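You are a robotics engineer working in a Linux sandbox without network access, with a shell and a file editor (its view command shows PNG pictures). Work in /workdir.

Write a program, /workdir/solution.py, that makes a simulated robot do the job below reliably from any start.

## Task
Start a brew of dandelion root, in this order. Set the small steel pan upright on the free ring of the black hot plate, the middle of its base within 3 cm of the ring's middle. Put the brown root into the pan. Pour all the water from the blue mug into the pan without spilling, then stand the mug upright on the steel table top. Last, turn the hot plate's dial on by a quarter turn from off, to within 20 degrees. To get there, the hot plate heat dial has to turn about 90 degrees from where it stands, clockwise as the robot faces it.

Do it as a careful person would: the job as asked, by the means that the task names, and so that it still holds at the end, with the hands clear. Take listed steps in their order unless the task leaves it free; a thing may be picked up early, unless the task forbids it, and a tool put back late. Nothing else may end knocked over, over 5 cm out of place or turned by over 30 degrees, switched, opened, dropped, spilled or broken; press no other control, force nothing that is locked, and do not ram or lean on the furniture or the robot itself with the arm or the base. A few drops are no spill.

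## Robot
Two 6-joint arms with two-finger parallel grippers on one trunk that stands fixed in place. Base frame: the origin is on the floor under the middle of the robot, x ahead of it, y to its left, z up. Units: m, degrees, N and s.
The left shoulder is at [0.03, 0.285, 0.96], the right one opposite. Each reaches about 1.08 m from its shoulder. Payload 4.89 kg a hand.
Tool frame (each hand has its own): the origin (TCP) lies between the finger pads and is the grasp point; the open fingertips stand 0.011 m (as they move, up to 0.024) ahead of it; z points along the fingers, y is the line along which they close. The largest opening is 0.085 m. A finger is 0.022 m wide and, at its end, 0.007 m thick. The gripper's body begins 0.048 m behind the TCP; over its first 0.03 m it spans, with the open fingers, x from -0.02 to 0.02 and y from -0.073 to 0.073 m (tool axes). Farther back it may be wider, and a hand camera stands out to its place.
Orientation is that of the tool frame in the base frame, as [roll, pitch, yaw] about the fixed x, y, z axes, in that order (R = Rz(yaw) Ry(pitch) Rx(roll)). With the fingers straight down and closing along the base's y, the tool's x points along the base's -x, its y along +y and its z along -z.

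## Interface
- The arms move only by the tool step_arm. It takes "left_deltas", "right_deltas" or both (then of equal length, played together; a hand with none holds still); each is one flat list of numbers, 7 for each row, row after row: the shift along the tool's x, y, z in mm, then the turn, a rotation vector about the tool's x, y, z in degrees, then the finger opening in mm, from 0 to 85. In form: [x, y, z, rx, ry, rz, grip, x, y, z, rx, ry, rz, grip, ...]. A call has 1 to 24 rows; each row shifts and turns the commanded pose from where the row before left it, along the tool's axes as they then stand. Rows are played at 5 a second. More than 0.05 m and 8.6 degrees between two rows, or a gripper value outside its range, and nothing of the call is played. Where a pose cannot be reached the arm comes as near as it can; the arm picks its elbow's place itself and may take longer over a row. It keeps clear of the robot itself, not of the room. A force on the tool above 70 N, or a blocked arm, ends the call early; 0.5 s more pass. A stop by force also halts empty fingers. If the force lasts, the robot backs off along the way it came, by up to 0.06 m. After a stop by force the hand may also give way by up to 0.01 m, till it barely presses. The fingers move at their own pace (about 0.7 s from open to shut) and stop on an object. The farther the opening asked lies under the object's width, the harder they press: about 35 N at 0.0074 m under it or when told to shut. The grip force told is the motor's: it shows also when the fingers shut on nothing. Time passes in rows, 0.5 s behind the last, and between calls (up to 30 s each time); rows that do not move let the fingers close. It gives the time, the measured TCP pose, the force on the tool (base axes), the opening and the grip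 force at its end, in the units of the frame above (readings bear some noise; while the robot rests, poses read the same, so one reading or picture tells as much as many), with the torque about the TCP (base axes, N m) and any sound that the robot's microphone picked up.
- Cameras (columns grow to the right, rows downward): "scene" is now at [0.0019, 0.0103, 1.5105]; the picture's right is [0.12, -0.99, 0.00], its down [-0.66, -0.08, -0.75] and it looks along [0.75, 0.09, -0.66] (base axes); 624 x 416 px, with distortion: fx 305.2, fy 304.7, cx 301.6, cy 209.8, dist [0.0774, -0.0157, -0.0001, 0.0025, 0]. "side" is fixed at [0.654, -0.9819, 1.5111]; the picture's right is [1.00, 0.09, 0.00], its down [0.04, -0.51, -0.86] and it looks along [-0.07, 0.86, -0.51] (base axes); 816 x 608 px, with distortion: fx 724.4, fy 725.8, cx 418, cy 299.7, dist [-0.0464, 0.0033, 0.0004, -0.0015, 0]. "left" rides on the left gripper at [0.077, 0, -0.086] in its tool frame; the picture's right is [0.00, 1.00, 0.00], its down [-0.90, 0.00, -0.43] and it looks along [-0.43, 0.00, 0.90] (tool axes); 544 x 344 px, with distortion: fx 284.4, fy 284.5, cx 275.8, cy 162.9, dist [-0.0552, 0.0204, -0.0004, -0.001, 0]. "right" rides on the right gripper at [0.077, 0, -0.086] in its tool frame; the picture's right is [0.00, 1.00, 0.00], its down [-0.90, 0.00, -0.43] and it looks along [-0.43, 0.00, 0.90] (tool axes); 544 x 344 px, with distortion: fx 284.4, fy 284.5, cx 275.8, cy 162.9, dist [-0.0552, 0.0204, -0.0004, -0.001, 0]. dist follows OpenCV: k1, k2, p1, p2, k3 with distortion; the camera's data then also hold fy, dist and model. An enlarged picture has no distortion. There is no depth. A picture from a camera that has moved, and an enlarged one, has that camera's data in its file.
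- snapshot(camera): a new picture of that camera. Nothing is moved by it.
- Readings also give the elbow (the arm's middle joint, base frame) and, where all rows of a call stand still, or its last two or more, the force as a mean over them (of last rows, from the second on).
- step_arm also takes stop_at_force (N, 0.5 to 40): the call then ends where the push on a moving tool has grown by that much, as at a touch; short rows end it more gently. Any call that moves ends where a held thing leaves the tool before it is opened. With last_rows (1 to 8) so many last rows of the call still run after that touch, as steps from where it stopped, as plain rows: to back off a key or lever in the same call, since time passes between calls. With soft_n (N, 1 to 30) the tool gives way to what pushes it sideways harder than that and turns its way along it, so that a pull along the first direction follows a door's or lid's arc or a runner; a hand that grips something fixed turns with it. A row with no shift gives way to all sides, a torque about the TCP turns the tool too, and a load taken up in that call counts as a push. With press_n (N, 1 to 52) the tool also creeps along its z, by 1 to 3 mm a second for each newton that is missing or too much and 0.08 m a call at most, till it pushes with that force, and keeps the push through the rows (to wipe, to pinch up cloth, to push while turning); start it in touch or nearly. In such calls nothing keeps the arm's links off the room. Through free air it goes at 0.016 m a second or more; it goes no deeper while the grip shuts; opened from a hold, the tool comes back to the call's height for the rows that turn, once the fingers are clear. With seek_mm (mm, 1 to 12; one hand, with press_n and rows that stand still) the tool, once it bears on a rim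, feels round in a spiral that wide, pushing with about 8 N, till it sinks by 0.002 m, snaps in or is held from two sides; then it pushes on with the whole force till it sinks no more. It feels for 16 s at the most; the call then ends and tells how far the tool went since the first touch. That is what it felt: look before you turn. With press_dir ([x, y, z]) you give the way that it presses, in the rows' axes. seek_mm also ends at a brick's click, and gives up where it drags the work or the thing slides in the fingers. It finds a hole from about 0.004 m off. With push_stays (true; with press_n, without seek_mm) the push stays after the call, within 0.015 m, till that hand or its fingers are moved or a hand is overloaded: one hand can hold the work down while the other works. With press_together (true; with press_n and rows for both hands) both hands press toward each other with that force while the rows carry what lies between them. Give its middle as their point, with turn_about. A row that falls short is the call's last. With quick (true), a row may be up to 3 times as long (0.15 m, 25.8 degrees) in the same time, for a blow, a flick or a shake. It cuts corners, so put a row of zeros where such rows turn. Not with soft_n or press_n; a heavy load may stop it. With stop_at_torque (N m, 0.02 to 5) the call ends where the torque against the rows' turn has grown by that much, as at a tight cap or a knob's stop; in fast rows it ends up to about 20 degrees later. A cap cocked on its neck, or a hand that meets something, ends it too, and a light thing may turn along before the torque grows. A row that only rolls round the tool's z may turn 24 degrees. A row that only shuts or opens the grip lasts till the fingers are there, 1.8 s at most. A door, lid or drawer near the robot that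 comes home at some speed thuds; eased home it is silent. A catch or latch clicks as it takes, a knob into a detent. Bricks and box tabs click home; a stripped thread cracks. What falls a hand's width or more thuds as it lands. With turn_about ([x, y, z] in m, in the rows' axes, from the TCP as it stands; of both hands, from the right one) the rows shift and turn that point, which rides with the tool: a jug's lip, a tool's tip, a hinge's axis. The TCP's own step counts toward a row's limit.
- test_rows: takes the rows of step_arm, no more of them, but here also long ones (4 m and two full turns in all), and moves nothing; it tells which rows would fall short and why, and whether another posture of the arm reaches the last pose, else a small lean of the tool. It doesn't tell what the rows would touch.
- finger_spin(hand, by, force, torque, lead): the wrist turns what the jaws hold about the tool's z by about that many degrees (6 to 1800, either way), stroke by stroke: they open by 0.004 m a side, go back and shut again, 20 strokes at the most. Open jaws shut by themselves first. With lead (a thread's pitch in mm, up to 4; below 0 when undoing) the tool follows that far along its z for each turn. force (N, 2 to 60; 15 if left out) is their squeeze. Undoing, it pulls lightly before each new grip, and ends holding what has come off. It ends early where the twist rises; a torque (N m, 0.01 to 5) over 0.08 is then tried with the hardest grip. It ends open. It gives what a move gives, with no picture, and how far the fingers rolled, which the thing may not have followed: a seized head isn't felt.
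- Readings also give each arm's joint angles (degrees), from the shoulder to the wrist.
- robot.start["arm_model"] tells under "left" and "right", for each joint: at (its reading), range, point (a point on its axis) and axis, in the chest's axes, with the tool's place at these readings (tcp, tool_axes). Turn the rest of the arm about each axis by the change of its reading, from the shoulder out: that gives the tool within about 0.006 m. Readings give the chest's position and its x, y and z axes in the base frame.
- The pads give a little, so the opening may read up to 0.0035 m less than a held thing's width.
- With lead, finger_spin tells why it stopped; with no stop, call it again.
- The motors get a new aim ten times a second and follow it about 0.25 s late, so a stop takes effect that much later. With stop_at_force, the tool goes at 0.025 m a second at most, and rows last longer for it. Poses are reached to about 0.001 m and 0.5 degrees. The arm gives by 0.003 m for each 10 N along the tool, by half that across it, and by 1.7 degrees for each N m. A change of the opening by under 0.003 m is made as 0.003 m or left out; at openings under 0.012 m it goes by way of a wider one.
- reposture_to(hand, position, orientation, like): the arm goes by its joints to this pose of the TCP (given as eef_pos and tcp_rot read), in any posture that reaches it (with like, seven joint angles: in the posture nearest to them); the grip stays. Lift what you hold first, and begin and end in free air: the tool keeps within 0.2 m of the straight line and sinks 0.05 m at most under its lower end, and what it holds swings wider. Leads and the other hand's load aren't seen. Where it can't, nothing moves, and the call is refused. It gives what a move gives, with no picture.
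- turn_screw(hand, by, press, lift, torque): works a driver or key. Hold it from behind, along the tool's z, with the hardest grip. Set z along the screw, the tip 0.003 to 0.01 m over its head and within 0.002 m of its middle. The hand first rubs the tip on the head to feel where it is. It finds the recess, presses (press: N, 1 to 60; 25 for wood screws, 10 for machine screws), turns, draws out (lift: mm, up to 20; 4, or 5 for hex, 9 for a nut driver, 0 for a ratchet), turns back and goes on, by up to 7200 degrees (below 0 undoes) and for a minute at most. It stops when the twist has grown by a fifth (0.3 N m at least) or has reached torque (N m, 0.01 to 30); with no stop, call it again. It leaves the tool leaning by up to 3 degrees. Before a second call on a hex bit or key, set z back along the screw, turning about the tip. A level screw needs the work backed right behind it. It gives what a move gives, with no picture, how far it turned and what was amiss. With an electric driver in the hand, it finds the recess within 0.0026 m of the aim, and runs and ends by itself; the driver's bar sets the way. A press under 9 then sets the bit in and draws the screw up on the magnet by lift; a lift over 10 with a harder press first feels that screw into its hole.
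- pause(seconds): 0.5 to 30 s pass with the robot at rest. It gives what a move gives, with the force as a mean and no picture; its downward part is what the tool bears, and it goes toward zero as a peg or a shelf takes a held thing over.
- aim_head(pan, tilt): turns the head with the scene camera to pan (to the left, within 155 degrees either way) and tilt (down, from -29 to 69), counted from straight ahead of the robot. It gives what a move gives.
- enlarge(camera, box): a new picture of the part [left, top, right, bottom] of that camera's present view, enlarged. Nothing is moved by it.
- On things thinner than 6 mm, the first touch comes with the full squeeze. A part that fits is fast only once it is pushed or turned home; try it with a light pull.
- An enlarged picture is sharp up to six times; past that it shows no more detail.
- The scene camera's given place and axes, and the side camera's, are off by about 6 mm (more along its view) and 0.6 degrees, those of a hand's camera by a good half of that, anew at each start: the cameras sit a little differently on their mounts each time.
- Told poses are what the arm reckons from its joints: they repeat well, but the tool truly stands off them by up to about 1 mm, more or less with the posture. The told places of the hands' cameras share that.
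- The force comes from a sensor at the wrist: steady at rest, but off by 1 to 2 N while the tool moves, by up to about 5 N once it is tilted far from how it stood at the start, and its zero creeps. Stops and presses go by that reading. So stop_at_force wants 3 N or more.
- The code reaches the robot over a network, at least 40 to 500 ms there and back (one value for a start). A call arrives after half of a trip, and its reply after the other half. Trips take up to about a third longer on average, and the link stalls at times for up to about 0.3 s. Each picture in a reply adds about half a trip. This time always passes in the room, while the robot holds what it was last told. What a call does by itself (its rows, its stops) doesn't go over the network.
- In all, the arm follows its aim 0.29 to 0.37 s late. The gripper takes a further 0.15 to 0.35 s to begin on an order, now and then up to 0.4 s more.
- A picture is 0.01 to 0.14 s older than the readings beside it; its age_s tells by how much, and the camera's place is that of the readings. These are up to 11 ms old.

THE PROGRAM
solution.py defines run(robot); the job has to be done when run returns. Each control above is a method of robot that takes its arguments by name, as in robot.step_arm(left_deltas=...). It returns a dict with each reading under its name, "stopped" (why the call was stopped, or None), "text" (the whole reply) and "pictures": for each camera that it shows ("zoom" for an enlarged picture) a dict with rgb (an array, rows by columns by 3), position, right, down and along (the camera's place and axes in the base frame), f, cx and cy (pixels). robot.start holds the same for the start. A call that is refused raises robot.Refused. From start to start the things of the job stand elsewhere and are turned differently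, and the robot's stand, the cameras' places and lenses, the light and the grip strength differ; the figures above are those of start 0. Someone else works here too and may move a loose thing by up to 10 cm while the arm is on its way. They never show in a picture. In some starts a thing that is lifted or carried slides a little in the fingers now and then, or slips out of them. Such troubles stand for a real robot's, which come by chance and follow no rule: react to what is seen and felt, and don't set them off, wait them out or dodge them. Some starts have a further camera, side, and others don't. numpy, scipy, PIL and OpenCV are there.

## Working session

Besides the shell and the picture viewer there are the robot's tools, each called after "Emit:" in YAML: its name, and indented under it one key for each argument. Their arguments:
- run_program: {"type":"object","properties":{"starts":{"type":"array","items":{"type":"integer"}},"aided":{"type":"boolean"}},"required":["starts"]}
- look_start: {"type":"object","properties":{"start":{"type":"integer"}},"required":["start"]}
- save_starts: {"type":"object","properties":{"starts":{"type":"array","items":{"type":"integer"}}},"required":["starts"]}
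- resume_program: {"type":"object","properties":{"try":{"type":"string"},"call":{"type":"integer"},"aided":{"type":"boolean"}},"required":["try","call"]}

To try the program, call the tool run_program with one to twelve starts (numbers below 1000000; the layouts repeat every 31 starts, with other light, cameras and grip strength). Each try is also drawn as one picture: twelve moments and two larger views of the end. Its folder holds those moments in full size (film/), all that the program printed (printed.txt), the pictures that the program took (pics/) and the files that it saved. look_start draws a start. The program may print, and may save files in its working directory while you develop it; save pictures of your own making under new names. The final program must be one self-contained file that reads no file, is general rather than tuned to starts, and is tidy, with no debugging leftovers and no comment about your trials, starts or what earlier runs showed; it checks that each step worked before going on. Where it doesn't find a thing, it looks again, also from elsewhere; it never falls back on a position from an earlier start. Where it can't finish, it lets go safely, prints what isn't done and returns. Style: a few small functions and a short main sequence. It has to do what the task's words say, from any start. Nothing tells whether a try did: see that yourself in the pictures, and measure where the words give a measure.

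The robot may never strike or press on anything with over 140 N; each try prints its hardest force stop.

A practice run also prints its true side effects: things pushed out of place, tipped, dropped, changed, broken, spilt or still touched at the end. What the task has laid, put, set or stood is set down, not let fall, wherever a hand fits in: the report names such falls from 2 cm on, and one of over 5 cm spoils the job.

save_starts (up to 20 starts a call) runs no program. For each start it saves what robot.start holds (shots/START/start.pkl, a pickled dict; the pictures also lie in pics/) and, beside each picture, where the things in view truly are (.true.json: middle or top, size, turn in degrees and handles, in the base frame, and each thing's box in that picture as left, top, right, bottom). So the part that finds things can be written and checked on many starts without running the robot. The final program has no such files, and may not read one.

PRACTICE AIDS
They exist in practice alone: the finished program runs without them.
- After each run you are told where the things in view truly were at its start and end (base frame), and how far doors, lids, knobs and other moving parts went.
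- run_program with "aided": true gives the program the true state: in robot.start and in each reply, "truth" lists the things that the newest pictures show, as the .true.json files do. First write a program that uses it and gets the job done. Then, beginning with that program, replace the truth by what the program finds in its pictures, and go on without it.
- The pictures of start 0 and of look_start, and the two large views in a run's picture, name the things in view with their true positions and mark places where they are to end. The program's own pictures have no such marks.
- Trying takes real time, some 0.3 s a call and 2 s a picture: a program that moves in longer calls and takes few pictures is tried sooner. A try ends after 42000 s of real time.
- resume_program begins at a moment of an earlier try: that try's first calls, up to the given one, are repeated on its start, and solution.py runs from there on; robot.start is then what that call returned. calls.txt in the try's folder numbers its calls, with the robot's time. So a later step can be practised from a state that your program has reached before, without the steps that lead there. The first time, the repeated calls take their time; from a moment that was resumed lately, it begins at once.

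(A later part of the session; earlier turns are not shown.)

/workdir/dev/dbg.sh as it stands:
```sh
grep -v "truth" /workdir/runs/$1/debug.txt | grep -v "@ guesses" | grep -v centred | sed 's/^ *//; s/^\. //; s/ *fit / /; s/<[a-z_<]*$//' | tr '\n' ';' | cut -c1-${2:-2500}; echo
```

Emit:
run_program:
  starts: [90,91,92,93,94,95,96,97,98,99,100,101]
  aided: true

```text
start 90: the program ran to its end; ended at 230 s after 98 calls; force stops 0; side effects: spilled 14 ml or g; something was spilt; picture: runs/079_start90/film.png
truly, at the start (base frame, m): milk pan middle [0.922, -0.019, 0.949], turned 180.0 degrees; hot plate top [0.865, -0.25, 0.965], turned -90.0 degrees; dandelion root middle [0.731, -0.01, 0.908], turned -90.0 degrees; enamel mug middle [0.63, 0.23, 0.94], turned -101.0 degrees; cooking table top top [0.874, 0.1, 0.9], turned -90.0 degrees; hot plate heat dial middle [0.669, -0.33, 0.937], turned to 210.0 degrees (shut 210.0, open 0.0); mini oven temperature dial middle [0.733, 0.219, 1.092], turned to -0.0 degrees (shut 0.0, open 270.0)
truly, at the end (base frame, m): milk pan middle [0.826, -0.315, 1.014], turned -118.0 degrees; hot plate top [0.865, -0.25, 0.965], turned -90.0 degrees; dandelion root middle [0.852, -0.247, 1.01], turned -91.0 degrees; pan top [0.864, -0.251, 0.97], turned -118.0 degrees; enamel mug middle [0.686, 0.017, 0.94], turned -127.0 degrees; cooking table top top [0.874, 0.1, 0.9], turned -90.0 degrees; hot plate heat dial middle [0.668, -0.329, 0.937], turned to 120.3 degrees (shut 210.0, open 0.0)
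truly, parts that move: hot plate heat dial turns from 210 (shut) to 0 (open) degrees: 210 at the start, 120.3 to 210 on the way, 120.3 at the end; mini oven temperature dial turns from 0 (shut) to 270 (open) degrees: -0 at the start, -0 to -0 on the way, -0 at the end; mini oven timer dial turns from 0 (shut) to 270 (open) degrees: -0 at the start, -0 to -0 on the way, -0 at the end; mini oven door turns from 0 (shut) to 88 (open) degrees: -0 at the start, -0 to -0 on the way, -0 at the end; kettle lid turns from 0 (shut) to 82 (open) degrees: -0 at the start, -0 to -0 on the way, -0 at the end

start 91: the program ran to its end; ended at 248 s after 105 calls; force stops 0; side effects: none; picture: runs/079_start91/film.png
truly, at the start (base frame, m): milk pan middle [0.701, -0.582, 0.949], turned 135.0 degrees; hot plate top [0.471, -0.753, 0.965], turned -135.0 degrees; dandelion root middle [0.474, -0.512, 0.908], turned 136.0 degrees; enamel mug middle [0.723, -0.232, 0.94], turned 94.0 degrees; cooking table top top [0.724, -0.512, 0.9], turned -135.0 degrees; hot plate heat dial middle [0.275, -0.67, 0.937], turned to 210.0 degrees (shut 210.0, open 0.0)
truly, at the end (base frame, m): milk pan middle [0.398, -0.764, 1.014], turned -170.0 degrees; hot plate top [0.471, -0.752, 0.965], turned -135.0 degrees; dandelion root middle [0.479, -0.749, 1.008], turned 134.0 degrees; pan top [0.473, -0.755, 0.97], turned -170.0 degrees; enamel mug middle [0.548, -0.421, 0.94], turned 72.0 degrees; cooking table top top [0.724, -0.512, 0.9], turned -135.0 degrees; hot plate heat dial middle [0.276, -0.669, 0.937], turned to 120.2 degrees (shut 210.0, open 0.0); hot plate middle [0.456, -0.738, 0.932], turned -135.0 degrees
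truly, parts that move: hot plate heat dial turns from 210 (shut) to 0 (open) degrees: 210 at the start, 120.2 to 210 on the way, 120.2 at the end; mini oven temperature dial turns from 0 (shut) to 270 (open) degrees: -0 at the start, -0 to -0 on the way, -0 at the end; mini oven timer dial turns from 0 (shut) to 270 (open) degrees: -0 at the start, -0 to -0 on the way, -0 at the end; kettle lid turns from 0 (shut) to 82 (open) degrees: -0 at the start, -0 to -0 on the way, -0 at the end; mini oven door turns from 0 (shut) to 88 (open) degrees: -0 at the start, -0 to -0 on the way, -0 at the end; kettle switch turns from 0 (shut) to 14 (open) degrees: 0 at the start, 0 to 0 on the way, 0 at the end

start 92: the program ran to its end; ended at 206 s after 95 calls; force stops 0; side effects: none; picture: runs/079_start92/film.png
truly, at the start (base frame, m): milk pan middle [0.795, 0.084, 0.949], turned 180.0 degrees; hot plate top [0.865, -0.2, 0.965], turned -90.0 degrees; dandelion root middle [0.615, 0.041, 0.908], turned 94.0 degrees; enamel mug middle [0.65, 0.297, 0.94], turned -124.0 degrees; cooking table top top [0.874, 0.15, 0.9], turned -90.0 degrees; hot plate heat dial middle [0.669, -0.28, 0.937], turned to 210.0 degrees (shut 210.0, open 0.0); mini oven temperature dial middle [0.733, 0.268, 1.092], turned to -0.0 degrees (shut 0.0, open 270.0)
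truly, at the end (base frame, m): milk pan middle [0.816, -0.257, 1.014], turned -123.0 degrees; hot plate top [0.865, -0.2, 0.965], turned -90.0 degrees; dandelion root middle [0.852, -0.204, 1.01], turned 114.0 degrees; pan top [0.86, -0.196, 0.97], turned -123.0 degrees; enamel mug middle [0.684, 0.078, 0.94], turned -136.0 degrees; cooking table top top [0.874, 0.15, 0.9], turned -90.0 degrees; hot plate heat dial middle [0.669, -0.28, 0.937], turned to 118.4 degrees (shut 210.0, open 0.0)
truly, parts that move: hot plate heat dial turns from 210 (shut) to 0 (open) degrees: 210 at the start, 118.4 to 210 on the way, 118.4 at the end; mini oven temperature dial turns from 0 (shut) to 270 (open) degrees: -0 at the start, -0 to -0 on the way, -0 at the end; mini oven timer dial turns from 0 (shut) to 270 (open) degrees: -0 at the start, -0 to -0 on the way, -0 at the end; kettle lid turns from 0 (shut) to 82 (open) degrees: -0 at the start, -0 to -0 on the way, -0 at the end; mini oven door turns from 0 (shut) to 88 (open) degrees: -0 at the start, -0 to -0 on the way, -0 at the end; kettle switch turns from 0 (shut) to 14 (open) degrees: 0 at the start, 0 to 0 on the way, 0 at the end

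start 93: the program ran to its end; ended at 241 s after 99 calls; force stops 0; side effects: none; picture: runs/079_start93/film.png
truly, at the start (base frame, m): milk pan middle [0.78, 0.126, 0.949], turned 180.0 degrees; hot plate top [0.865, -0.2, 0.965], turned -90.0 degrees; dandelion root middle [0.601, -0.114, 0.908], turned -99.0 degrees; enamel mug middle [0.654, 0.342, 0.94], turned 111.0 degrees; hot plate heat dial middle [0.669, -0.28, 0.937], turned to 210.0 degrees (shut 210.0, open 0.0); mini oven temperature dial middle [0.733, 0.268, 1.092], turned to -0.0 degrees (shut 0.0, open 270.0); mini oven timer dial middle [0.733, 0.268, 0.994], turned to -0.0 degrees (shut 0.0, open 270.0)
truly, at the end (base frame, m): milk pan middle [0.87, -0.132, 1.014], turned 92.0 degrees; hot plate top [0.865, -0.2, 0.965], turned -90.0 degrees; dandelion root middle [0.866, -0.201, 1.005], turned -85.0 degrees; pan top [0.869, -0.207, 0.97], turned 92.0 degrees; enamel mug middle [0.682, 0.083, 0.94], turned 159.0 degrees; cooking table top top [0.874, 0.15, 0.9], turned -90.0 degrees; hot plate heat dial middle [0.669, -0.281, 0.937], turned to 119.7 degrees (shut 210.0, open 0.0)
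truly, parts that move: hot plate heat dial turns from 210 (shut) to 0 (open) degrees: 210 at the start, 119.7 to 210 on the way, 119.7 at the end; mini oven temperature dial turns from 0 (shut) to 270 (open) degrees: -0 at the start, -0 to -0 on the way, -0 at the end; mini oven timer dial turns from 0 (shut) to 270 (open) degrees: -0 at the start, -0 to -0 on the way, -0 at the end; mini oven door turns from 0 (shut) to 88 (open) degrees: -0 at the start, -0 to -0 on the way, -0 at the end

start 94: the program ran to its end; ended at 203 s after 98 calls; force stops 0; side effects: none; picture: runs/079_start94/film.png
truly, at the start (base frame, m): milk pan middle [0.882, 0.038, 0.949], turned 180.0 degrees; hot plate top [0.865, -0.2, 0.965], turned -90.0 degrees; dandelion root middle [0.63, -0.03, 0.908], turned 90.0 degrees; enamel mug middle [0.65, 0.165, 0.94], turned 90.0 degrees; cooking table top top [0.874, 0.15, 0.9], turned -90.0 degrees; hot plate heat dial middle [0.669, -0.28, 0.937], turned to 210.0 degrees (shut 210.0, open 0.0); mini oven temperature dial middle [0.733, 0.268, 1.092], turned to -0.0 degrees (shut 0.0, open 270.0); mini oven timer dial middle [0.733, 0.268, 0.994], turned to -0.0 degrees (shut 0.0, open 270.0)
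truly, at the end (base frame, m): milk pan middle [0.829, -0.266, 1.014], turned -117.0 degrees; hot plate top [0.865, -0.2, 0.965], turned -90.0 degrees; dandelion root middle [0.861, -0.207, 1.009], turned 122.0 degrees; pan top [0.866, -0.201, 0.97], turned -117.0 degrees; enamel mug middle [0.714, 0.087, 0.94], turned 18.0 degrees; cooking table top top [0.874, 0.15, 0.9], turned -90.0 degrees; hot plate heat dial middle [0.669, -0.28, 0.937], turned to 120.5 degrees (shut 210.0, open 0.0)
truly, parts that move: hot plate heat dial turns from 210 (shut) to 0 (open) degrees: 210 at the start, 120.5 to 210 on the way, 120.5 at the end; mini oven temperature dial turns from 0 (shut) to 270 (open) degrees: -0 at the start, -0 to -0 on the way, -0 at the end; mini oven timer dial turns from 0 (shut) to 270 (open) degrees: -0 at the start, -0 to -0 on the way, -0 at the end; mini oven door turns from 0 (shut) to 88 (open) degrees: -0 at the start, -0 to -0 on the way, -0 at the end; kettle lid turns from 0 (shut) to 82 (open) degrees: -0 at the start, -0 to -0 on the way, -0 at the end; kettle switch turns from 0 (shut) to 14 (open) degrees: 0 at the start, 0 to 0 on the way, 0 at the end

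start 95: the program ran to its end; ended at 233 s after 99 calls; force stops 0; side effects: none; picture: runs/079_start95/film.png
truly, at the start (base frame, m): milk pan middle [0.874, 0.142, 0.949], turned 180.0 degrees; hot plate top [0.815, -0.2, 0.965], turned -90.0 degrees; dandelion root middle [0.584, 0.038, 0.908], turned -106.0 degrees; enamel mug middle [0.623, 0.361, 0.94], turned -74.0 degrees; cooking table top top [0.824, 0.15, 0.9], turned -90.0 degrees; hot plate heat dial middle [0.619, -0.28, 0.937], turned to 210.0 degrees (shut 210.0, open 0.0); mini oven temperature dial middle [0.683, 0.268, 1.092], turned to -0.0 degrees (shut 0.0, open 270.0); mini oven timer dial middle [0.683, 0.268, 0.994], turned to -0.0 degrees (shut 0.0, open 270.0); mini oven door middle [0.697, 0.489, 1.043], turned to -0.0 degrees (shut 0.0, open 88.0)
truly, at the end (base frame, m): milk pan middle [0.816, -0.126, 1.014], turned 92.0 degrees; hot plate top [0.815, -0.2, 0.965], turned -90.0 degrees; dandelion root middle [0.819, -0.197, 1.004], turned -115.0 degrees; pan top [0.815, -0.201, 0.97], turned 92.0 degrees; enamel mug middle [0.634, 0.075, 0.94], turned -172.0 degrees; cooking table top top [0.824, 0.15, 0.9], turned -90.0 degrees; hot plate heat dial middle [0.618, -0.279, 0.937], turned to 119.3 degrees (shut 210.0, open 0.0)
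truly, parts that move: hot plate heat dial turns from 210 (shut) to 0 (open) degrees: 210 at the start, 119.3 to 210 on the way, 119.3 at the end; mini oven temperature dial turns from 0 (shut) to 270 (open) degrees: -0 at the start, -0 to -0 on the way, -0 at the end; mini oven timer dial turns from 0 (shut) to 270 (open) degrees: -0 at the start, -0 to -0 on the way, -0 at the end; mini oven door turns from 0 (shut) to 88 (open) degrees: -0 at the start, -0 to -0 on the way, -0 at the end; kettle switch turns from 0 (shut) to 14 (open) degrees: 0 at the start, 0 to 0 on the way, 0 at the end

start 96: the program ran to its end; ended at 248 s after 104 calls; force stops 0; side effects: none; picture: runs/079_start96/film.png
truly, at the start (base frame, m): milk pan middle [0.844, 0.097, 0.949], turned 180.0 degrees; hot plate top [0.815, -0.15, 0.965], turned -90.0 degrees; dandelion root middle [0.569, 0.071, 0.908], turned -122.0 degrees; enamel mug middle [0.598, 0.336, 0.94], turned 87.0 degrees; cooking table top top [0.824, 0.2, 0.9], turned -90.0 degrees; hot plate heat dial middle [0.619, -0.23, 0.937], turned to 210.0 degrees (shut 210.0, open 0.0); mini oven temperature dial middle [0.683, 0.318, 1.092], turned to -0.0 degrees (shut 0.0, open 270.0)
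truly, at the end (base frame, m): milk pan middle [0.809, -0.08, 1.014], turned 93.0 degrees; hot plate top [0.815, -0.15, 0.965], turned -90.0 degrees; dandelion root middle [0.817, -0.151, 1.011], turned -118.0 degrees; pan top [0.809, -0.155, 0.97], turned 93.0 degrees; enamel mug middle [0.66, 0.138, 0.94], turned 4.0 degrees; cooking table top top [0.824, 0.2, 0.9], turned -90.0 degrees; hot plate heat dial middle [0.619, -0.23, 0.937], turned to 120.2 degrees (shut 210.0, open 0.0)
truly, parts that move: hot plate heat dial turns from 210 (shut) to 0 (open) degrees: 210 at the start, 120.2 to 210 on the way, 120.2 at the end; mini oven temperature dial turns from 0 (shut) to 270 (open) degrees: -0 at the start, -0 to -0 on the way, -0 at the end; mini oven timer dial turns from 0 (shut) to 270 (open) degrees: -0 at the start, -0 to -0 on the way, -0 at the end; mini oven door turns from 0 (shut) to 88 (open) degrees: -0 at the start, -0 to -0 on the way, -0 at the end; kettle switch turns from 0 (shut) to 14 (open) degrees: 0 at the start, 0 to 0 on the way, 0 at the end
the pan seems to have been moved. I'll try again.

start 97: the program ran to its end; ended at 275 s after 124 calls; force stops 0; side effects: none; picture: runs/079_start97/film.png
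truly, at the start (base frame, m): milk pan middle [0.784, 0.103, 0.949], turned 180.0 degrees; hot plate top [0.815, -0.15, 0.965], turned -90.0 degrees; dandelion root middle [0.553, 0.088, 0.908], turned 76.0 degrees; enamel mug middle [0.595, 0.277, 0.94], turned -177.0 degrees; cooking table top top [0.824, 0.2, 0.9], turned -90.0 degrees; hot plate heat dial middle [0.619, -0.23, 0.937], turned to 210.0 degrees (shut 210.0, open 0.0); mini oven temperature dial middle [0.683, 0.318, 1.092], turned to -0.0 degrees (shut 0.0, open 270.0)
truly, at the end (base frame, m): milk pan middle [0.775, -0.215, 1.014], turned -121.0 degrees; hot plate top [0.815, -0.151, 0.965], turned -90.0 degrees; dandelion root middle [0.811, -0.157, 1.009], turned 117.0 degrees; pan top [0.816, -0.152, 0.97], turned -121.0 degrees; enamel mug middle [0.631, 0.132, 0.94], turned 173.0 degrees; cooking table top top [0.824, 0.2, 0.9], turned -90.0 degrees; hot plate heat dial middle [0.619, -0.232, 0.937], turned to 119.9 degrees (shut 210.0, open 0.0)
truly, parts that move: hot plate heat dial turns from 210 (shut) to 0 (open) degrees: 210 at the start, 119.9 to 210 on the way, 119.9 at the end; mini oven temperature dial turns from 0 (shut) to 270 (open) degrees: -0 at the start, -0 to -0 on the way, -0 at the end; mini oven timer dial turns from 0 (shut) to 270 (open) degrees: -0 at the start, -0 to -0 on the way, -0 at the end; mini oven door turns from 0 (shut) to 88 (open) degrees: -0 at the start, -0 to -0 on the way, -0 at the end; kettle switch turns from 0 (shut) to 14 (open) degrees: 0 at the start, 0 to 0 on the way, 0 at the end
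   STOP 34 play<move<go<carry<stand<move_vessel<set_pan<add_root stopped in row 6 (right hand): the held thing left the tool; the commanded pose is now the measured one
the arm was stopped: stopped in row 6 (right hand): the held thing left the tool; the commanded pose is now the measured one. I'll try again.

start 98: the program ran to its end; ended at 218 s after 116 calls; force stops 0; side effects: root broken; picture: runs/079_start98/film.png
truly, at the start (base frame, m): milk pan middle [0.89, 0.038, 0.949], turned 180.0 degrees; hot plate top [0.865, -0.25, 0.965], turned -90.0 degrees; dandelion root middle [0.637, -0.164, 0.908], turned -105.0 degrees; enamel mug middle [0.65, 0.115, 0.94], turned 90.0 degrees; cooking table top top [0.874, 0.1, 0.9], turned -90.0 degrees; hot plate heat dial middle [0.669, -0.33, 0.937], turned to 210.0 degrees (shut 210.0, open 0.0); mini oven temperature dial middle [0.733, 0.219, 1.092], turned to -0.0 degrees (shut 0.0, open 270.0); mini oven timer dial middle [0.733, 0.219, 0.994], turned to -0.0 degrees (shut 0.0, open 270.0); mini oven door middle [0.747, 0.439, 1.043], turned to -0.0 degrees (shut 0.0, open 88.0)
truly, at the end (base frame, m): milk pan middle [0.829, -0.309, 1.014], turned -117.0 degrees; hot plate top [0.865, -0.25, 0.965], turned -90.0 degrees; dandelion root middle [0.857, -0.25, 1.008], turned -56.0 degrees; pan top [0.867, -0.244, 0.97], turned -117.0 degrees; enamel mug middle [0.708, 0.038, 0.94], turned 20.0 degrees; cooking table top top [0.874, 0.1, 0.9], turned -90.0 degrees; hot plate heat dial middle [0.669, -0.33, 0.937], turned to 119.2 degrees (shut 210.0, open 0.0)
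truly, parts that move: hot plate heat dial turns from 210 (shut) to 0 (open) degrees: 210 at the start, 119.2 to 210 on the way, 119.2 at the end; mini oven temperature dial turns from 0 (shut) to 270 (open) degrees: -0 at the start, -0 to -0 on the way, -0 at the end; mini oven timer dial turns from 0 (shut) to 270 (open) degrees: -0 at the start, -0 to -0 on the way, -0 at the end; mini oven door turns from 0 (shut) to 88 (open) degrees: -0 at the start, -0 to -0 on the way, -0 at the end; kettle lid turns from 0 (shut) to 82 (open) degrees: -0 at the start, -0 to -0 on the way, -0 at the end; kettle switch turns from 0 (shut) to 14 (open) degrees: 0 at the start, 0 to 0 on the way, 0 at the end
the pan seems to have been moved. I'll try again.

start 99: the program ran to its end; ended at 209 s after 99 calls; force stops 0; side effects: none; picture: runs/079_start99/film.png
truly, at the start (base frame, m): milk pan middle [0.678, 0.127, 0.949], turned 180.0 degrees; hot plate top [0.815, -0.2, 0.965], turned -90.0 degrees; dandelion root middle [0.56, -0.077, 0.908], turned -82.0 degrees; pan top [0.753, 0.124, 0.905], turned 180.0 degrees; enamel mug middle [0.626, 0.327, 0.94], turned 105.0 degrees; cooking table top top [0.824, 0.15, 0.9], turned -90.0 degrees; hot plate heat dial middle [0.619, -0.28, 0.937], turned to 210.0 degrees (shut 210.0, open 0.0); mini oven temperature dial middle [0.683, 0.268, 1.092], turned to -0.0 degrees (shut 0.0, open 270.0)
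truly, at the end (base frame, m): milk pan middle [0.772, -0.263, 1.014], turned -121.0 degrees; hot plate top [0.815, -0.2, 0.965], turned -90.0 degrees; dandelion root middle [0.813, -0.197, 1.004], turned -87.0 degrees; pan top [0.814, -0.201, 0.97], turned -121.0 degrees; enamel mug middle [0.629, 0.087, 0.94], turned 161.0 degrees; cooking table top top [0.824, 0.15, 0.9], turned -90.0 degrees; hot plate heat dial middle [0.618, -0.279, 0.937], turned to 120.5 degrees (shut 210.0, open 0.0)
truly, parts that move: hot plate heat dial turns from 210 (shut) to 0 (open) degrees: 210 at the start, 120.5 to 210 on the way, 120.5 at the end; mini oven temperature dial turns from 0 (shut) to 270 (open) degrees: -0 at the start, -0 to -0 on the way, -0 at the end; mini oven timer dial turns from 0 (shut) to 270 (open) degrees: -0 at the start, -0 to -0 on the way, -0 at the end; mini oven door turns from 0 (shut) to 88 (open) degrees: -0 at the start, -0 to -0 on the way, -0 at the end; kettle lid turns from 0 (shut) to 82 (open) degrees: -0 at the start, -0 to -0 on the way, -0 at the end; kettle switch turns from 0 (shut) to 14 (open) degrees: 0 at the start, 0 to 0 on the way, 0 at the end

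start 100: the program ran to its end; ended at 189 s after 94 calls; force stops 0; side effects: none; picture: runs/079_start100/film.png
truly, at the start (base frame, m): milk pan middle [0.834, -0.02, 0.949], turned 180.0 degrees; hot plate top [0.815, -0.25, 0.965], turned -90.0 degrees; dandelion root middle [0.609, -0.027, 0.908], turned -162.0 degrees; enamel mug middle [0.619, 0.261, 0.94], turned 65.0 degrees; cooking table top top [0.824, 0.1, 0.9], turned -90.0 degrees; hot plate heat dial middle [0.619, -0.33, 0.937], turned to 210.0 degrees (shut 210.0, open 0.0); mini oven temperature dial middle [0.683, 0.219, 1.092], turned to -0.0 degrees (shut 0.0, open 270.0); mini oven timer dial middle [0.683, 0.219, 0.994], turned to -0.0 degrees (shut 0.0, open 270.0)
truly, at the end (base frame, m): milk pan middle [0.778, -0.312, 1.014], turned -120.0 degrees; hot plate top [0.815, -0.25, 0.965], turned -90.0 degrees; dandelion root middle [0.829, -0.252, 1.011], turned -152.0 degrees; pan top [0.818, -0.249, 0.97], turned -120.0 degrees; enamel mug middle [0.663, 0.018, 0.94], turned -31.0 degrees; cooking table top top [0.824, 0.1, 0.9], turned -90.0 degrees; hot plate heat dial middle [0.618, -0.329, 0.937], turned to 119.9 degrees (shut 210.0, open 0.0)
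truly, parts that move: hot plate heat dial turns from 210 (shut) to 0 (open) degrees: 210 at the start, 119.9 to 210 on the way, 119.9 at the end; mini oven temperature dial turns from 0 (shut) to 270 (open) degrees: -0 at the start, -0 to -0 on the way, -0 at the end; mini oven timer dial turns from 0 (shut) to 270 (open) degrees: -0 at the start, -0 to -0 on the way, -0 at the end; kettle lid turns from 0 (shut) to 82 (open) degrees: -0 at the start, -0 to -0 on the way, -0 at the end; mini oven door turns from 0 (shut) to 88 (open) degrees: -0 at the start, -0 to -0 on the way, -0 at the end; kettle switch turns from 0 (shut) to 14 (open) degrees: 0 at the start, 0 to 0 on the way, 0 at the end

start 101: the program ran to its end; ended at 220 s after 99 calls; force stops 0; side effects: none; picture: runs/079_start101/film.png
truly, at the start (base frame, m): milk pan middle [0.831, 0.14, 0.949], turned 180.0 degrees; hot plate top [0.815, -0.15, 0.965], turned -90.0 degrees; dandelion root middle [0.566, -0.052, 0.908], turned -95.0 degrees; enamel mug middle [0.58, 0.37, 0.94], turned -170.0 degrees; cooking table top top [0.824, 0.2, 0.9], turned -90.0 degrees; hot plate heat dial middle [0.619, -0.23, 0.937], turned to 210.0 degrees (shut 210.0, open 0.0); mini oven temperature dial middle [0.683, 0.318, 1.092], turned to -0.0 degrees (shut 0.0, open 270.0); mini oven timer dial middle [0.683, 0.318, 0.994], turned to -0.0 degrees (shut 0.0, open 270.0); mini oven door middle [0.697, 0.539, 1.043], turned to -0.0 degrees (shut 0.0, open 88.0)
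truly, at the end (base frame, m): milk pan middle [0.819, -0.085, 1.014], turned 90.0 degrees; hot plate top [0.815, -0.15, 0.965], turned -90.0 degrees; dandelion root middle [0.807, -0.154, 1.011], turned -90.0 degrees; pan top [0.816, -0.159, 0.97], turned 90.0 degrees; enamel mug middle [0.635, 0.134, 0.94], turned 166.0 degrees; cooking table top top [0.824, 0.2, 0.9], turned -90.0 degrees; hot plate heat dial middle [0.619, -0.23, 0.937], turned to 120.7 degrees (shut 210.0, open 0.0)
truly, parts that move: hot plate heat dial turns from 210 (shut) to 0 (open) degrees: 210 at the start, 120.7 to 210 on the way, 120.7 at the end; mini oven temperature dial turns from 0 (shut) to 270 (open) degrees: -0 at the start, -0 to -0 on the way, -0 at the end; mini oven timer dial turns from 0 (shut) to 270 (open) degrees: -0 at the start, -0 to -0 on the way, -0 at the end; mini oven door turns from 0 (shut) to 88 (open) degrees: -0 at the start, -0 to -0 on the way, -0 at the end; kettle lid turns from 0 (shut) to 82 (open) degrees: -0 at the start, -0 to -0 on the way, -0 at the end; kettle switch turns from 0 (shut) to 14 (open) degrees: 0 at the start, 0 to 0 on the way, 0 at the end
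```

```bash
cd /workdir; sh dev/dbg.sh 079_start90; grep truth runs/079_start90/debug.txt | cut -c1-150; echo; sh dev/dbg.sh 079_start98; grep truth runs/079_start98/debug.txt | cut -c1-150; cd dev; python e_lip.py '079*' | cut -c1-100; cat e_puddle.py
```

```text
 1.17 @ find_plate; 1.11 @ find_plate;pan 0.99 0.55 0.1 @ locate;= pan 0.135 0.227 0.900 -180 err -5 -0 0; 0.63 @ confirm;stood at [ 0.0007 -0.0004  0.0009] 0.0084 @ stand;pan 0.99 0.67 0.036 @ locate;= pan -0.005 -0.002 0.965 -118 err 3 -3 0;pan 1.02 0.6 0.0354 @ locate;= pan -0.005 -0.002 0.965 -118 err 3 -3 0; 0.59 @ root_is_in_pan; 0.0 @ find_root_in_pan; 1.02 @ locate;= root -0.136 0.237 0.907 -90 err 0 -0 -1; 0.93 @ confirm;root touch -0.0014 tilt 0.0 @ take_root;root grip 0.0104 13.1 @ take_root; 0.55 @ confirm;laid [-0.0007  0.0008  0.0018] 0.0104 11.5 @ add_root; 0.42 @ root_is_in_pan; 0.94 @ find_root_in_pan;pan 0.94 0.43 0.035 @ locate;= pan -0.003 -0.004 0.965 -120 err 2 -1 -2;mug 1.31 0.77 0.32 @ locate;= mug -0.238 0.492 0.900 -100 err 1 -2 1;pour plan 0.43 @ take_mug; 1.05 @ confirm;pan 0.94 0.53 0.12 @ glance;glance (np.float64(0.018288340932812702), np.float64(2.0000000000001297)) @ glance; 1.91 @ find_held_mug;mug tilt 2.64 slid 0.010 3 0.0108 @ check_mug;pour 0.38 (np.float64(0.00939989938926577), np.float64(2.670881151055836)) @ pour_water; 1.96 @ find_held_mug;mug tilt 113.64 slid 0.003 3 0.0101 @ check_mug; 1.82 @ find_held_mug;mug tilt 8.53 slid 0.002 9 0.0091 @ check_mug;stood at [ 0.0007 -0.0003  0.0002] 0.0091 @ stand;mug 1.26 0.68 0.39 @ locate;= mug -0.173 0.280 0.900 -126 err -1 -3 1; 1.07 @ find_dial;dial [-0.     -0.0007  0.0028] 0.87 @ read_dial;93 play<move<twist_dial<turn_dial ['heard: click']; 1.16 @ find_dial;dial [-0.      0.0003  0.0024] 90.37 @ read_dial;The brew is started.;calls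 98 clock 229.5;

      truth milk pan (0.923, -0.019, 0.95, -176, 0) at play<squeeze<pinch<move_vessel<set_pan
      truth milk pan (0.92, -0.017, 0.978, -178, 1) at play<move<pinch<move_vessel<set_pan
      truth milk pan (0.83, -0.282, 1.184, -126, 1) at play<move<go<carry<stand<move_vessel<set_pan
      truth milk pan (0.826, -0.314, 1.093, -119, 1) at play<move<go<carry<stand<move_vessel<set_pan
      truth milk pan (0.826, -0.315, 1.014, -118, 1) at play<feel<stand<move_vessel<set_pan
      truth dandelion root (0.729, -0.012, 0.938, -92, 2) at play<move<take_root<add_root
      truth dandelion root (0.852, -0.251, 1.096, -90, 35) at play<move<go<add_root
      truth milk pan (0.826, -0.316, 1.014, -118, 0) at play<move<add_root
      truth dandelion root (0.851, -0.25, 1.044, -90, 35) at play<move<add_root
      truth dandelion root (0.851, -0.249, 1.014, -91, 34) at play<feel<add_root
      truth dandelion root (0.852, -0.247, 1.01, -90, 30) at play<squeeze<add_root
      truth enamel mug (0.631, 0.235, 0.966, -105, 4) at play<move<pinch<take_mug<pour_water
      truth enamel mug (0.75, -0.059, 1.119, -112, 4) at play<move<go<carry<take_mug<pour_water
      truth enamel mug (0.914, -0.303, 1.12, -118, 4) at play<move<go<carry<take_mug<pour_water
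      truth enamel mug (0.906, -0.311, 1.122, -118, 1) at play<move<go<carry<pour_water
      truth enamel mug (0.914, -0.321, 1.111, -121, 29) at play<move<pour_water
      truth enamel mug (0.89, -0.277, 1.118, -160, 113) at play<move<pour_water
      truth enamel mug (0.912, -0.321, 1.113, -122, 30) at play<move<pour_water
      truth enamel mug (0.907, -0.307, 1.123, -119, 5) at play<move<pour_water
      truth enamel mug (0.684, 0.02, 1.073, -126, 7) at play<move<go<carry<stand<stand_mug
      truth enamel mug (0.686, 0.022, 1.019, -127, 8) at play<move<go<carry<stand<stand_mug
      truth enamel mug (0.685, 0.016, 0.969, -127, 0) at play<move<stand<stand_mug
      truth enamel mug (0.686, 0.017, 0.94, -127, 0) at play<feel<stand<stand_mug

 1.1 @ find_plate; 1.37 @ find_plate;pan 1.1 0.74 0.0471 @ locate;= pan 0.099 0.279 0.900 -179 err 5 -0 2; 0.73 @ confirm;stood at [ 0.0002 -0.0007  0.0002] 0.0088 @ stand;pan 1.26 0.4 0.0191 @ locate;= pan -0.003 -0.001 0.965 -117 err 5 -5 2;pan 1.18 0.44 0.0189 @ locate;= pan -0.002 -0.002 0.965 -117 err 5 -5 2; 1.01 @ root_is_in_pan; 0.0 @ find_root_in_pan; 1.38 @ locate;= root -0.227 0.084 0.907 -103 err -1 -2 3; 1.31 @ confirm;root touch -0.0018 tilt -8.0 @ take_root;root grip 0.0112 18.8 @ take_root; 0.39 @ confirm;the pan seems to have been moved. I'll try again.;pan 1.22 0.62 0.0152 @ locate;= pan 0.005 -0.005 0.965 -119 err 4 3 0; 0.58 @ root_is_in_pan; 0.0 @ find_root_in_pan; 1.46 @ locate;= root -0.226 0.076 0.907 -100 err 8 4 0; 1.29 @ confirm;root touch -0.0017 tilt -8.0 @ take_root;root grip 0.0115 19.9 @ take_root; 0.5 @ confirm;laid [ 0.0003 -0.0004 -0.0047] 0.0115 18.9 @ add_root; 0.66 @ root_is_in_pan; 1.38 @ find_root_in_pan;pan 1.21 0.45 0.0186 @ locate;= pan 0.004 -0.005 0.965 -119 err 4 4 -1;mug 1.42 1.2 0.34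 @ locate;= mug -0.208 0.343 0.900 89 err -3 -2 0;pour plan 0.52 @ take_mug; 1.01 @ confirm;pan 0.82 0.49 0.13 @ glance;pan 0.81 0.55 0.14 @ glance;pan 0.8 0.48 0.14 @ glance;glance None @ glance; 1.79 @ find_held_mug;mug tilt 1.59 slid 0.009 1 0.0112 @ check_mug;pour 0.64 (np.float64(0.008736866006902787), np.float64(1.604460754809154)) @ pour_water; 1.83 @ find_held_mug;mug tilt 117.61 slid 0.004 5 0.0112 @ check_mug; 1.8 @ find_held_mug;mug tilt 2.59 slid 0.005 3 0.0112 @ check_mug;stood at [-0.0001 -0.     -0.0005] 0.0112 @ stand;mug 1.39 0.97 0.38 @ locate;= mug -0.172 0.279 0.900 19 err -5 1 -0; 1.11 @ find_dial;dial [-0.     -0.0011 -0.0018] 0.24 @ read_dial;111 play<move<twist_dial<turn_dial ['heard: click']; 1.05 @ find_dial;dial [ 0.     -0.0003 -0.002 ] 90.25 @ read_dial;The brew is started.;calls 116 clock 217.8;

      truth milk pan (0.889, 0.038, 0.949, -179, 0) at play<squeeze<pinch<move_vessel<set_pan
      truth milk pan (0.887, 0.032, 0.976, -176, 2) at play<move<pinch<move_vessel<set_pan
      truth milk pan (0.83, -0.31, 1.092, -118, 1) at play<move<go<carry<stand<move_vessel<set_pan
      truth milk pan (0.829, -0.31, 1.014, -118, 1) at play<feel<stand<move_vessel<set_pan
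      truth dandelion root (0.633, -0.163, 0.908, -100, 2) at play<squeeze<take_root<add_root
      truth dandelion root (0.633, -0.164, 0.938, -100, 3) at play<move<take_root<add_root
      truth dandelion root (0.854, -0.255, 1.099, -54, 32) at play<move<go<add_root
      truth dandelion root (0.633, -0.165, 1.14, -100, 3) at play<let_go
      truth dandelion root (0.634, -0.164, 0.938, -100, 3) at play<let_go
      truth dandelion root (0.634, -0.163, 0.908, -100, 3) at play<feel<let_go
      truth dandelion root (0.634, -0.163, 0.908, -100, 0) at play<squeeze<let_go
      truth dandelion root (0.632, -0.162, 0.908, -98, 3) at play<squeeze<take_root<add_root
      truth dandelion root (0.631, -0.164, 0.938, -98, 2) at play<move<take_root<add_root
      truth dandelion root (0.856, -0.251, 1.096, -56, 34) at play<move<go<add_root
      truth dandelion root (0.856, -0.25, 1.039, -56, 33) at play<move<add_root
      truth dandelion root (0.856, -0.25, 1.008, -55, 28) at play<feel<add_root
      truth enamel mug (0.652, 0.113, 0.941, 94, 1) at play<squeeze<pinch<take_mug<pour_water
      truth enamel mug (0.652, 0.116, 0.968, 95, 2) at play<move<pinch<take_mug<pour_water
      truth enamel mug (0.83, -0.134, 1.121, 66, 2) at play<move<go<carry<take_mug<pour_water
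      truth enamel mug (0.936, -0.275, 1.123, 49, 2) at play<move<go<carry<take_mug<pour_water
      truth enamel mug (0.935, -0.278, 1.131, 50, 4) at play<move<go<carry<pour_water
      truth enamel mug (0.942, -0.289, 1.115, 49, 28) at play<move<pour_water
      truth enamel mug (0.92, -0.253, 1.106, 28, 112) at play<move<pour_water
      truth enamel mug (0.938, -0.284, 1.117, 51, 29) at play<move<pour_water
      truth enamel mug (0.933, -0.275, 1.133, 49, 8) at play<move<pour_water
      truth enamel mug (0.706, 0.041, 1.081, 25, 8) at play<move<go<carry<stand<stand_mug
      truth enamel mug (0.705, 0.041, 1.031, 25, 9) at play<move<go<carry<stand<stand_mug
      truth enamel mug (0.706, 0.041, 0.976, 25, 7) at play<move<stand<stand_mug
      truth enamel mug (0.706, 0.04, 0.945, 25, 7) at play<feel<stand<stand_mug
      truth enamel mug (0.708, 0.038, 0.94, 20, 0) at play<squeeze<stand<stand_mug
start100 az -112 lip [-23. -27.  88.] tilt 117 113 root [-2. 12. 46.] -40 tcp [  3. -11. 161.] body 
start101 az 119 lip [-17. -26.  89.] tilt 113 108 root [10.  6. 46.] 151 tcp [ 10. -43. 160.] body [
start90 az 123 lip [-21. -25.  90.] tilt 114 113 root [10.  8. 45.] 147 tcp [  7. -35. 164.] body [ 
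start91 az -88 lip [-36. -18.  85.] tilt 122 115 root [-5.  8. 43.] -138 tcp [ -5. -54. 149.] body [
start92 az 128 lip [-17. -25.  89.] tilt 110 105 root [-2. 11. 45.] -14 tcp [ 13. -32. 166.] body [ 
start93 az 112 lip [-21. -26.  89.] tilt 115 114 root [ 7.  1. 40.] 162 tcp [  4. -44. 159.] body [ 
start94 az 122 lip [-22. -25.  91.] tilt 116 112 root [-3.  7. 44.] 0 tcp [  5. -37. 164.] body [ 86
start95 az -100 lip [-23.  21.  88.] tilt 115 111 root [-6.  2. 39.] -14 tcp [  1.  42. 155.] body [
start96 az -112 lip [-17. -24.  89.] tilt 113 110 root [-6.  5. 46.] -6 tcp [ 14. -13. 163.] body [ 
start97 az 115 lip [-19. -25.  90.] tilt 118 113 root [-3.  6. 44.] 1 tcp [ 10. -43. 156.] body [ 99
start98 az 118 lip [-25. -27.  92.] tilt 118 113 root [-2. 11. 43.] -174 tcp [ 12. -37. 165.] body [
start99 az 119 lip [-19.  26.  89.] tilt 114 111 root [ 4. -1. 39.] 154 tcp [  6.   7. 162.] body [ 
from e_show import *
L=log(sys.argv[1]); ims=[]; c=np.array(eval(sys.argv[2])); az=float(sys.argv[3])
for p in L:
    if 'stand_mug' in p['where'] and 'locate' in p['where'] or 'check_mug' in p['where']:
        if 'check_mug' in p['where']: ims.append(cv2.resize(bgr(p),(600,380))); ims[-1]=np.pad(ims[-1],((0,120),(0,0),(0,0))); continue
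        v=View(p); xs,ys=np.meshgrid(np.linspace(0.25,-0.25,500),np.linspace(0.3,-0.3,600),indexing='ij')
        q=v.pixels(carry(shift(*c,PLATE_Z)@turn(z=az),np.stack([xs,ys,0*xs],-1)))
        im=cv2.remap(bgr(p),q.real.astype('f4'),q.imag.astype('f4'),cv2.INTER_CUBIC); im=cv2.convertScaleAbs(im,alpha=1.6)
        cv2.circle(im,(300,250),65,(0,255,0)); ims.append(im)
sheet(ims,2)
```

View /workdir/runs/079_start90/film.png

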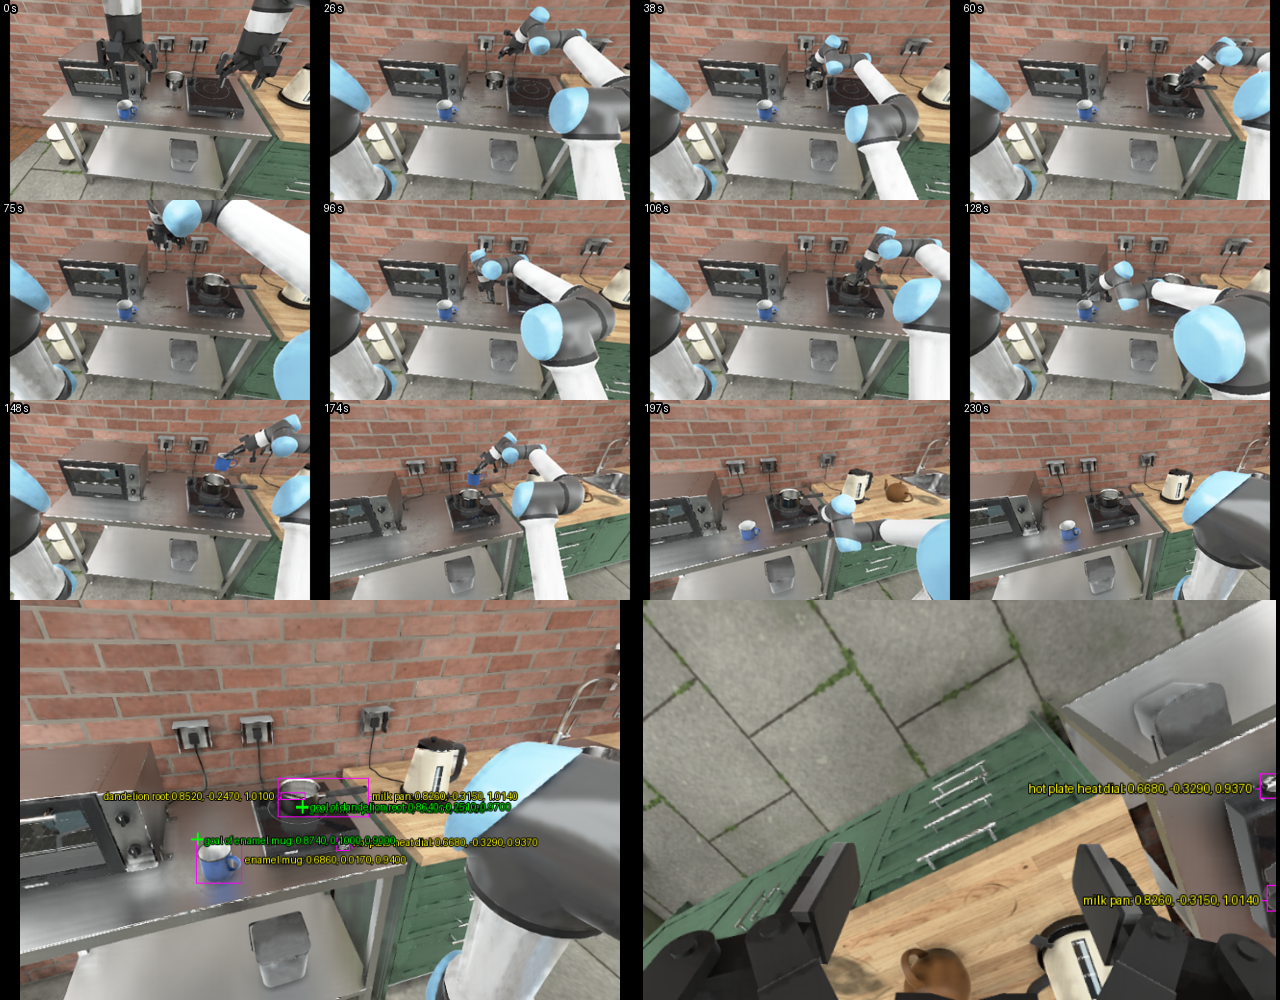

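```bash
cd /workdir/dev; cat e_show.py; python e_puddle.py 079_start90 0.864,-0.251 123; ls -t /workdir/dev/*.jpg /tmp/*.jpg | head -2; cd ..; grep -h "root grip" runs/0[4-7]*/debug.txt | awk '{print $4,$5}' | sort -k2 -n | tr '\n' ';'; grep -n -B1 -A12 "^ *7[0-9]" runs/079_start90/calls.txt | cut -c1-100 | head -30
```

```text
from e_base import *
from e_base import _seen
def crop(p,v,centre,rad,size=310):
    c=v.pixels(centre); h=rad*v.scale(centre); k=size/(2*h)
    M=np.array([[k,0,size/2-k*c.real],[0,k,size/2-k*c.imag]])
    im=cv2.warpAffine(bgr(p),M,(size,size),flags=cv2.INTER_CUBIC)
    def dr(pose,*lines,col=(0,255,0)):
        for l in lines:
            for q in v.pixels(carry(pose,l)): cv2.circle(im,(int(round(k*q.real+M[0,2])),int(round(k*q.imag+M[1,2]))),1,col,-1)
    return im,dr
def sheet(ims,cols=6,out='/tmp/m.png'):
    ims=ims+[ims[0]*0]*(-len(ims)%cols); cv2.imwrite(out,np.vstack([np.hstack(ims[i:i+cols]) for i in range(0,len(ims),cols)]))
def label(im,t): cv2.putText(im,t,(3,14),0,0.45,(0,255,255),1)
if __name__=='__main__':
  R=pickle.load(open('/tmp/R.pkl','rb')); ims=[]
  for n,ves,rad in (('pan',PAN,0.16),('mug',MUG,0.085)):
    G=[r for r in R if r[3]==n and r[4] and r[8]<0.012]
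    G=sorted(G,key=lambda r:r[6])
    for r in G[:3]+[G[10],G[25],G[-5]]:
        p=log(r[0])[r[1]]; v=View(p); t=tpose(n,p); P=t@r[10]
        im,dr=crop(p,v,carry(t,(0.07*(n=='pan'),0,0.06)),rad); H=(PAN_HANDLE if n=='pan' else MUG_HANDLE)[0]
        dr(P,RIM_EDGES[n][0],H); dr(t,H,col=(0,0,255)); label(im,'%s %d %.2f %.2f %.2f'%(r[0][4:],r[1],*r[5:8])); ims.append(im)
  sheet(ims)
/workdir/dev/m1.jpg
/workdir/dev/m2.jpg
0.0092 6.3;0.0104 9.0;0.0107 9.2;0.0106 11.4;0.0108 12.4;0.0108 12.6;0.0104 12.7;0.0112 12.9;0.0104 13.1;0.0109 13.4;0.0104 13.5;0.0111 14.0;0.0104 14.2;0.0107 14.9;0.0108 15.0;0.0102 15.2;0.0104 15.2;0.0109 15.5;0.0104 16.1;0.0109 16.4;0.0109 16.5;0.0116 16.5;0.0103 17.6;0.0107 18.1;0.0104 18.8;0.0112 18.8;0.0124 18.8;0.0105 18.9;0.0123 19.2;0.0108 19.4;0.0112 19.9;0.0115 19.9;0.0108 20.0;0.0101 20.6;0.01 21.5;0.0109 22.1;0.0095 25.3;69-69 165.2 s pause
70:70 165.5 s snapshot
71:71 171.8 s step_arm
72:72 174.3 s step_arm
73:73 180.1 s step_arm
74:74 181.7 s step_arm
75:75 182.0 s snapshot
76:76 184.3 s step_arm
77:77 186.8 s step_arm
78:78 188.3 s step_arm
79:79 190.3 s step_arm
80-80 192.4 s step_arm
81-81 192.7 s snapshot
82-82 197.0 s step_arm
83-83 197.3 s enlarge
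84-84 200.6 s step_arm
85-85 204.2 s step_arm
86-86 206.1 s step_arm
87-87 207.2 s step_arm
88-88 208.9 s step_arm
89-89 211.2 s step_arm
90-90 212.3 s step_arm
91-91 214.4 s step_armls: cannot access '/tmp/*.jpg': No such file or directory
```

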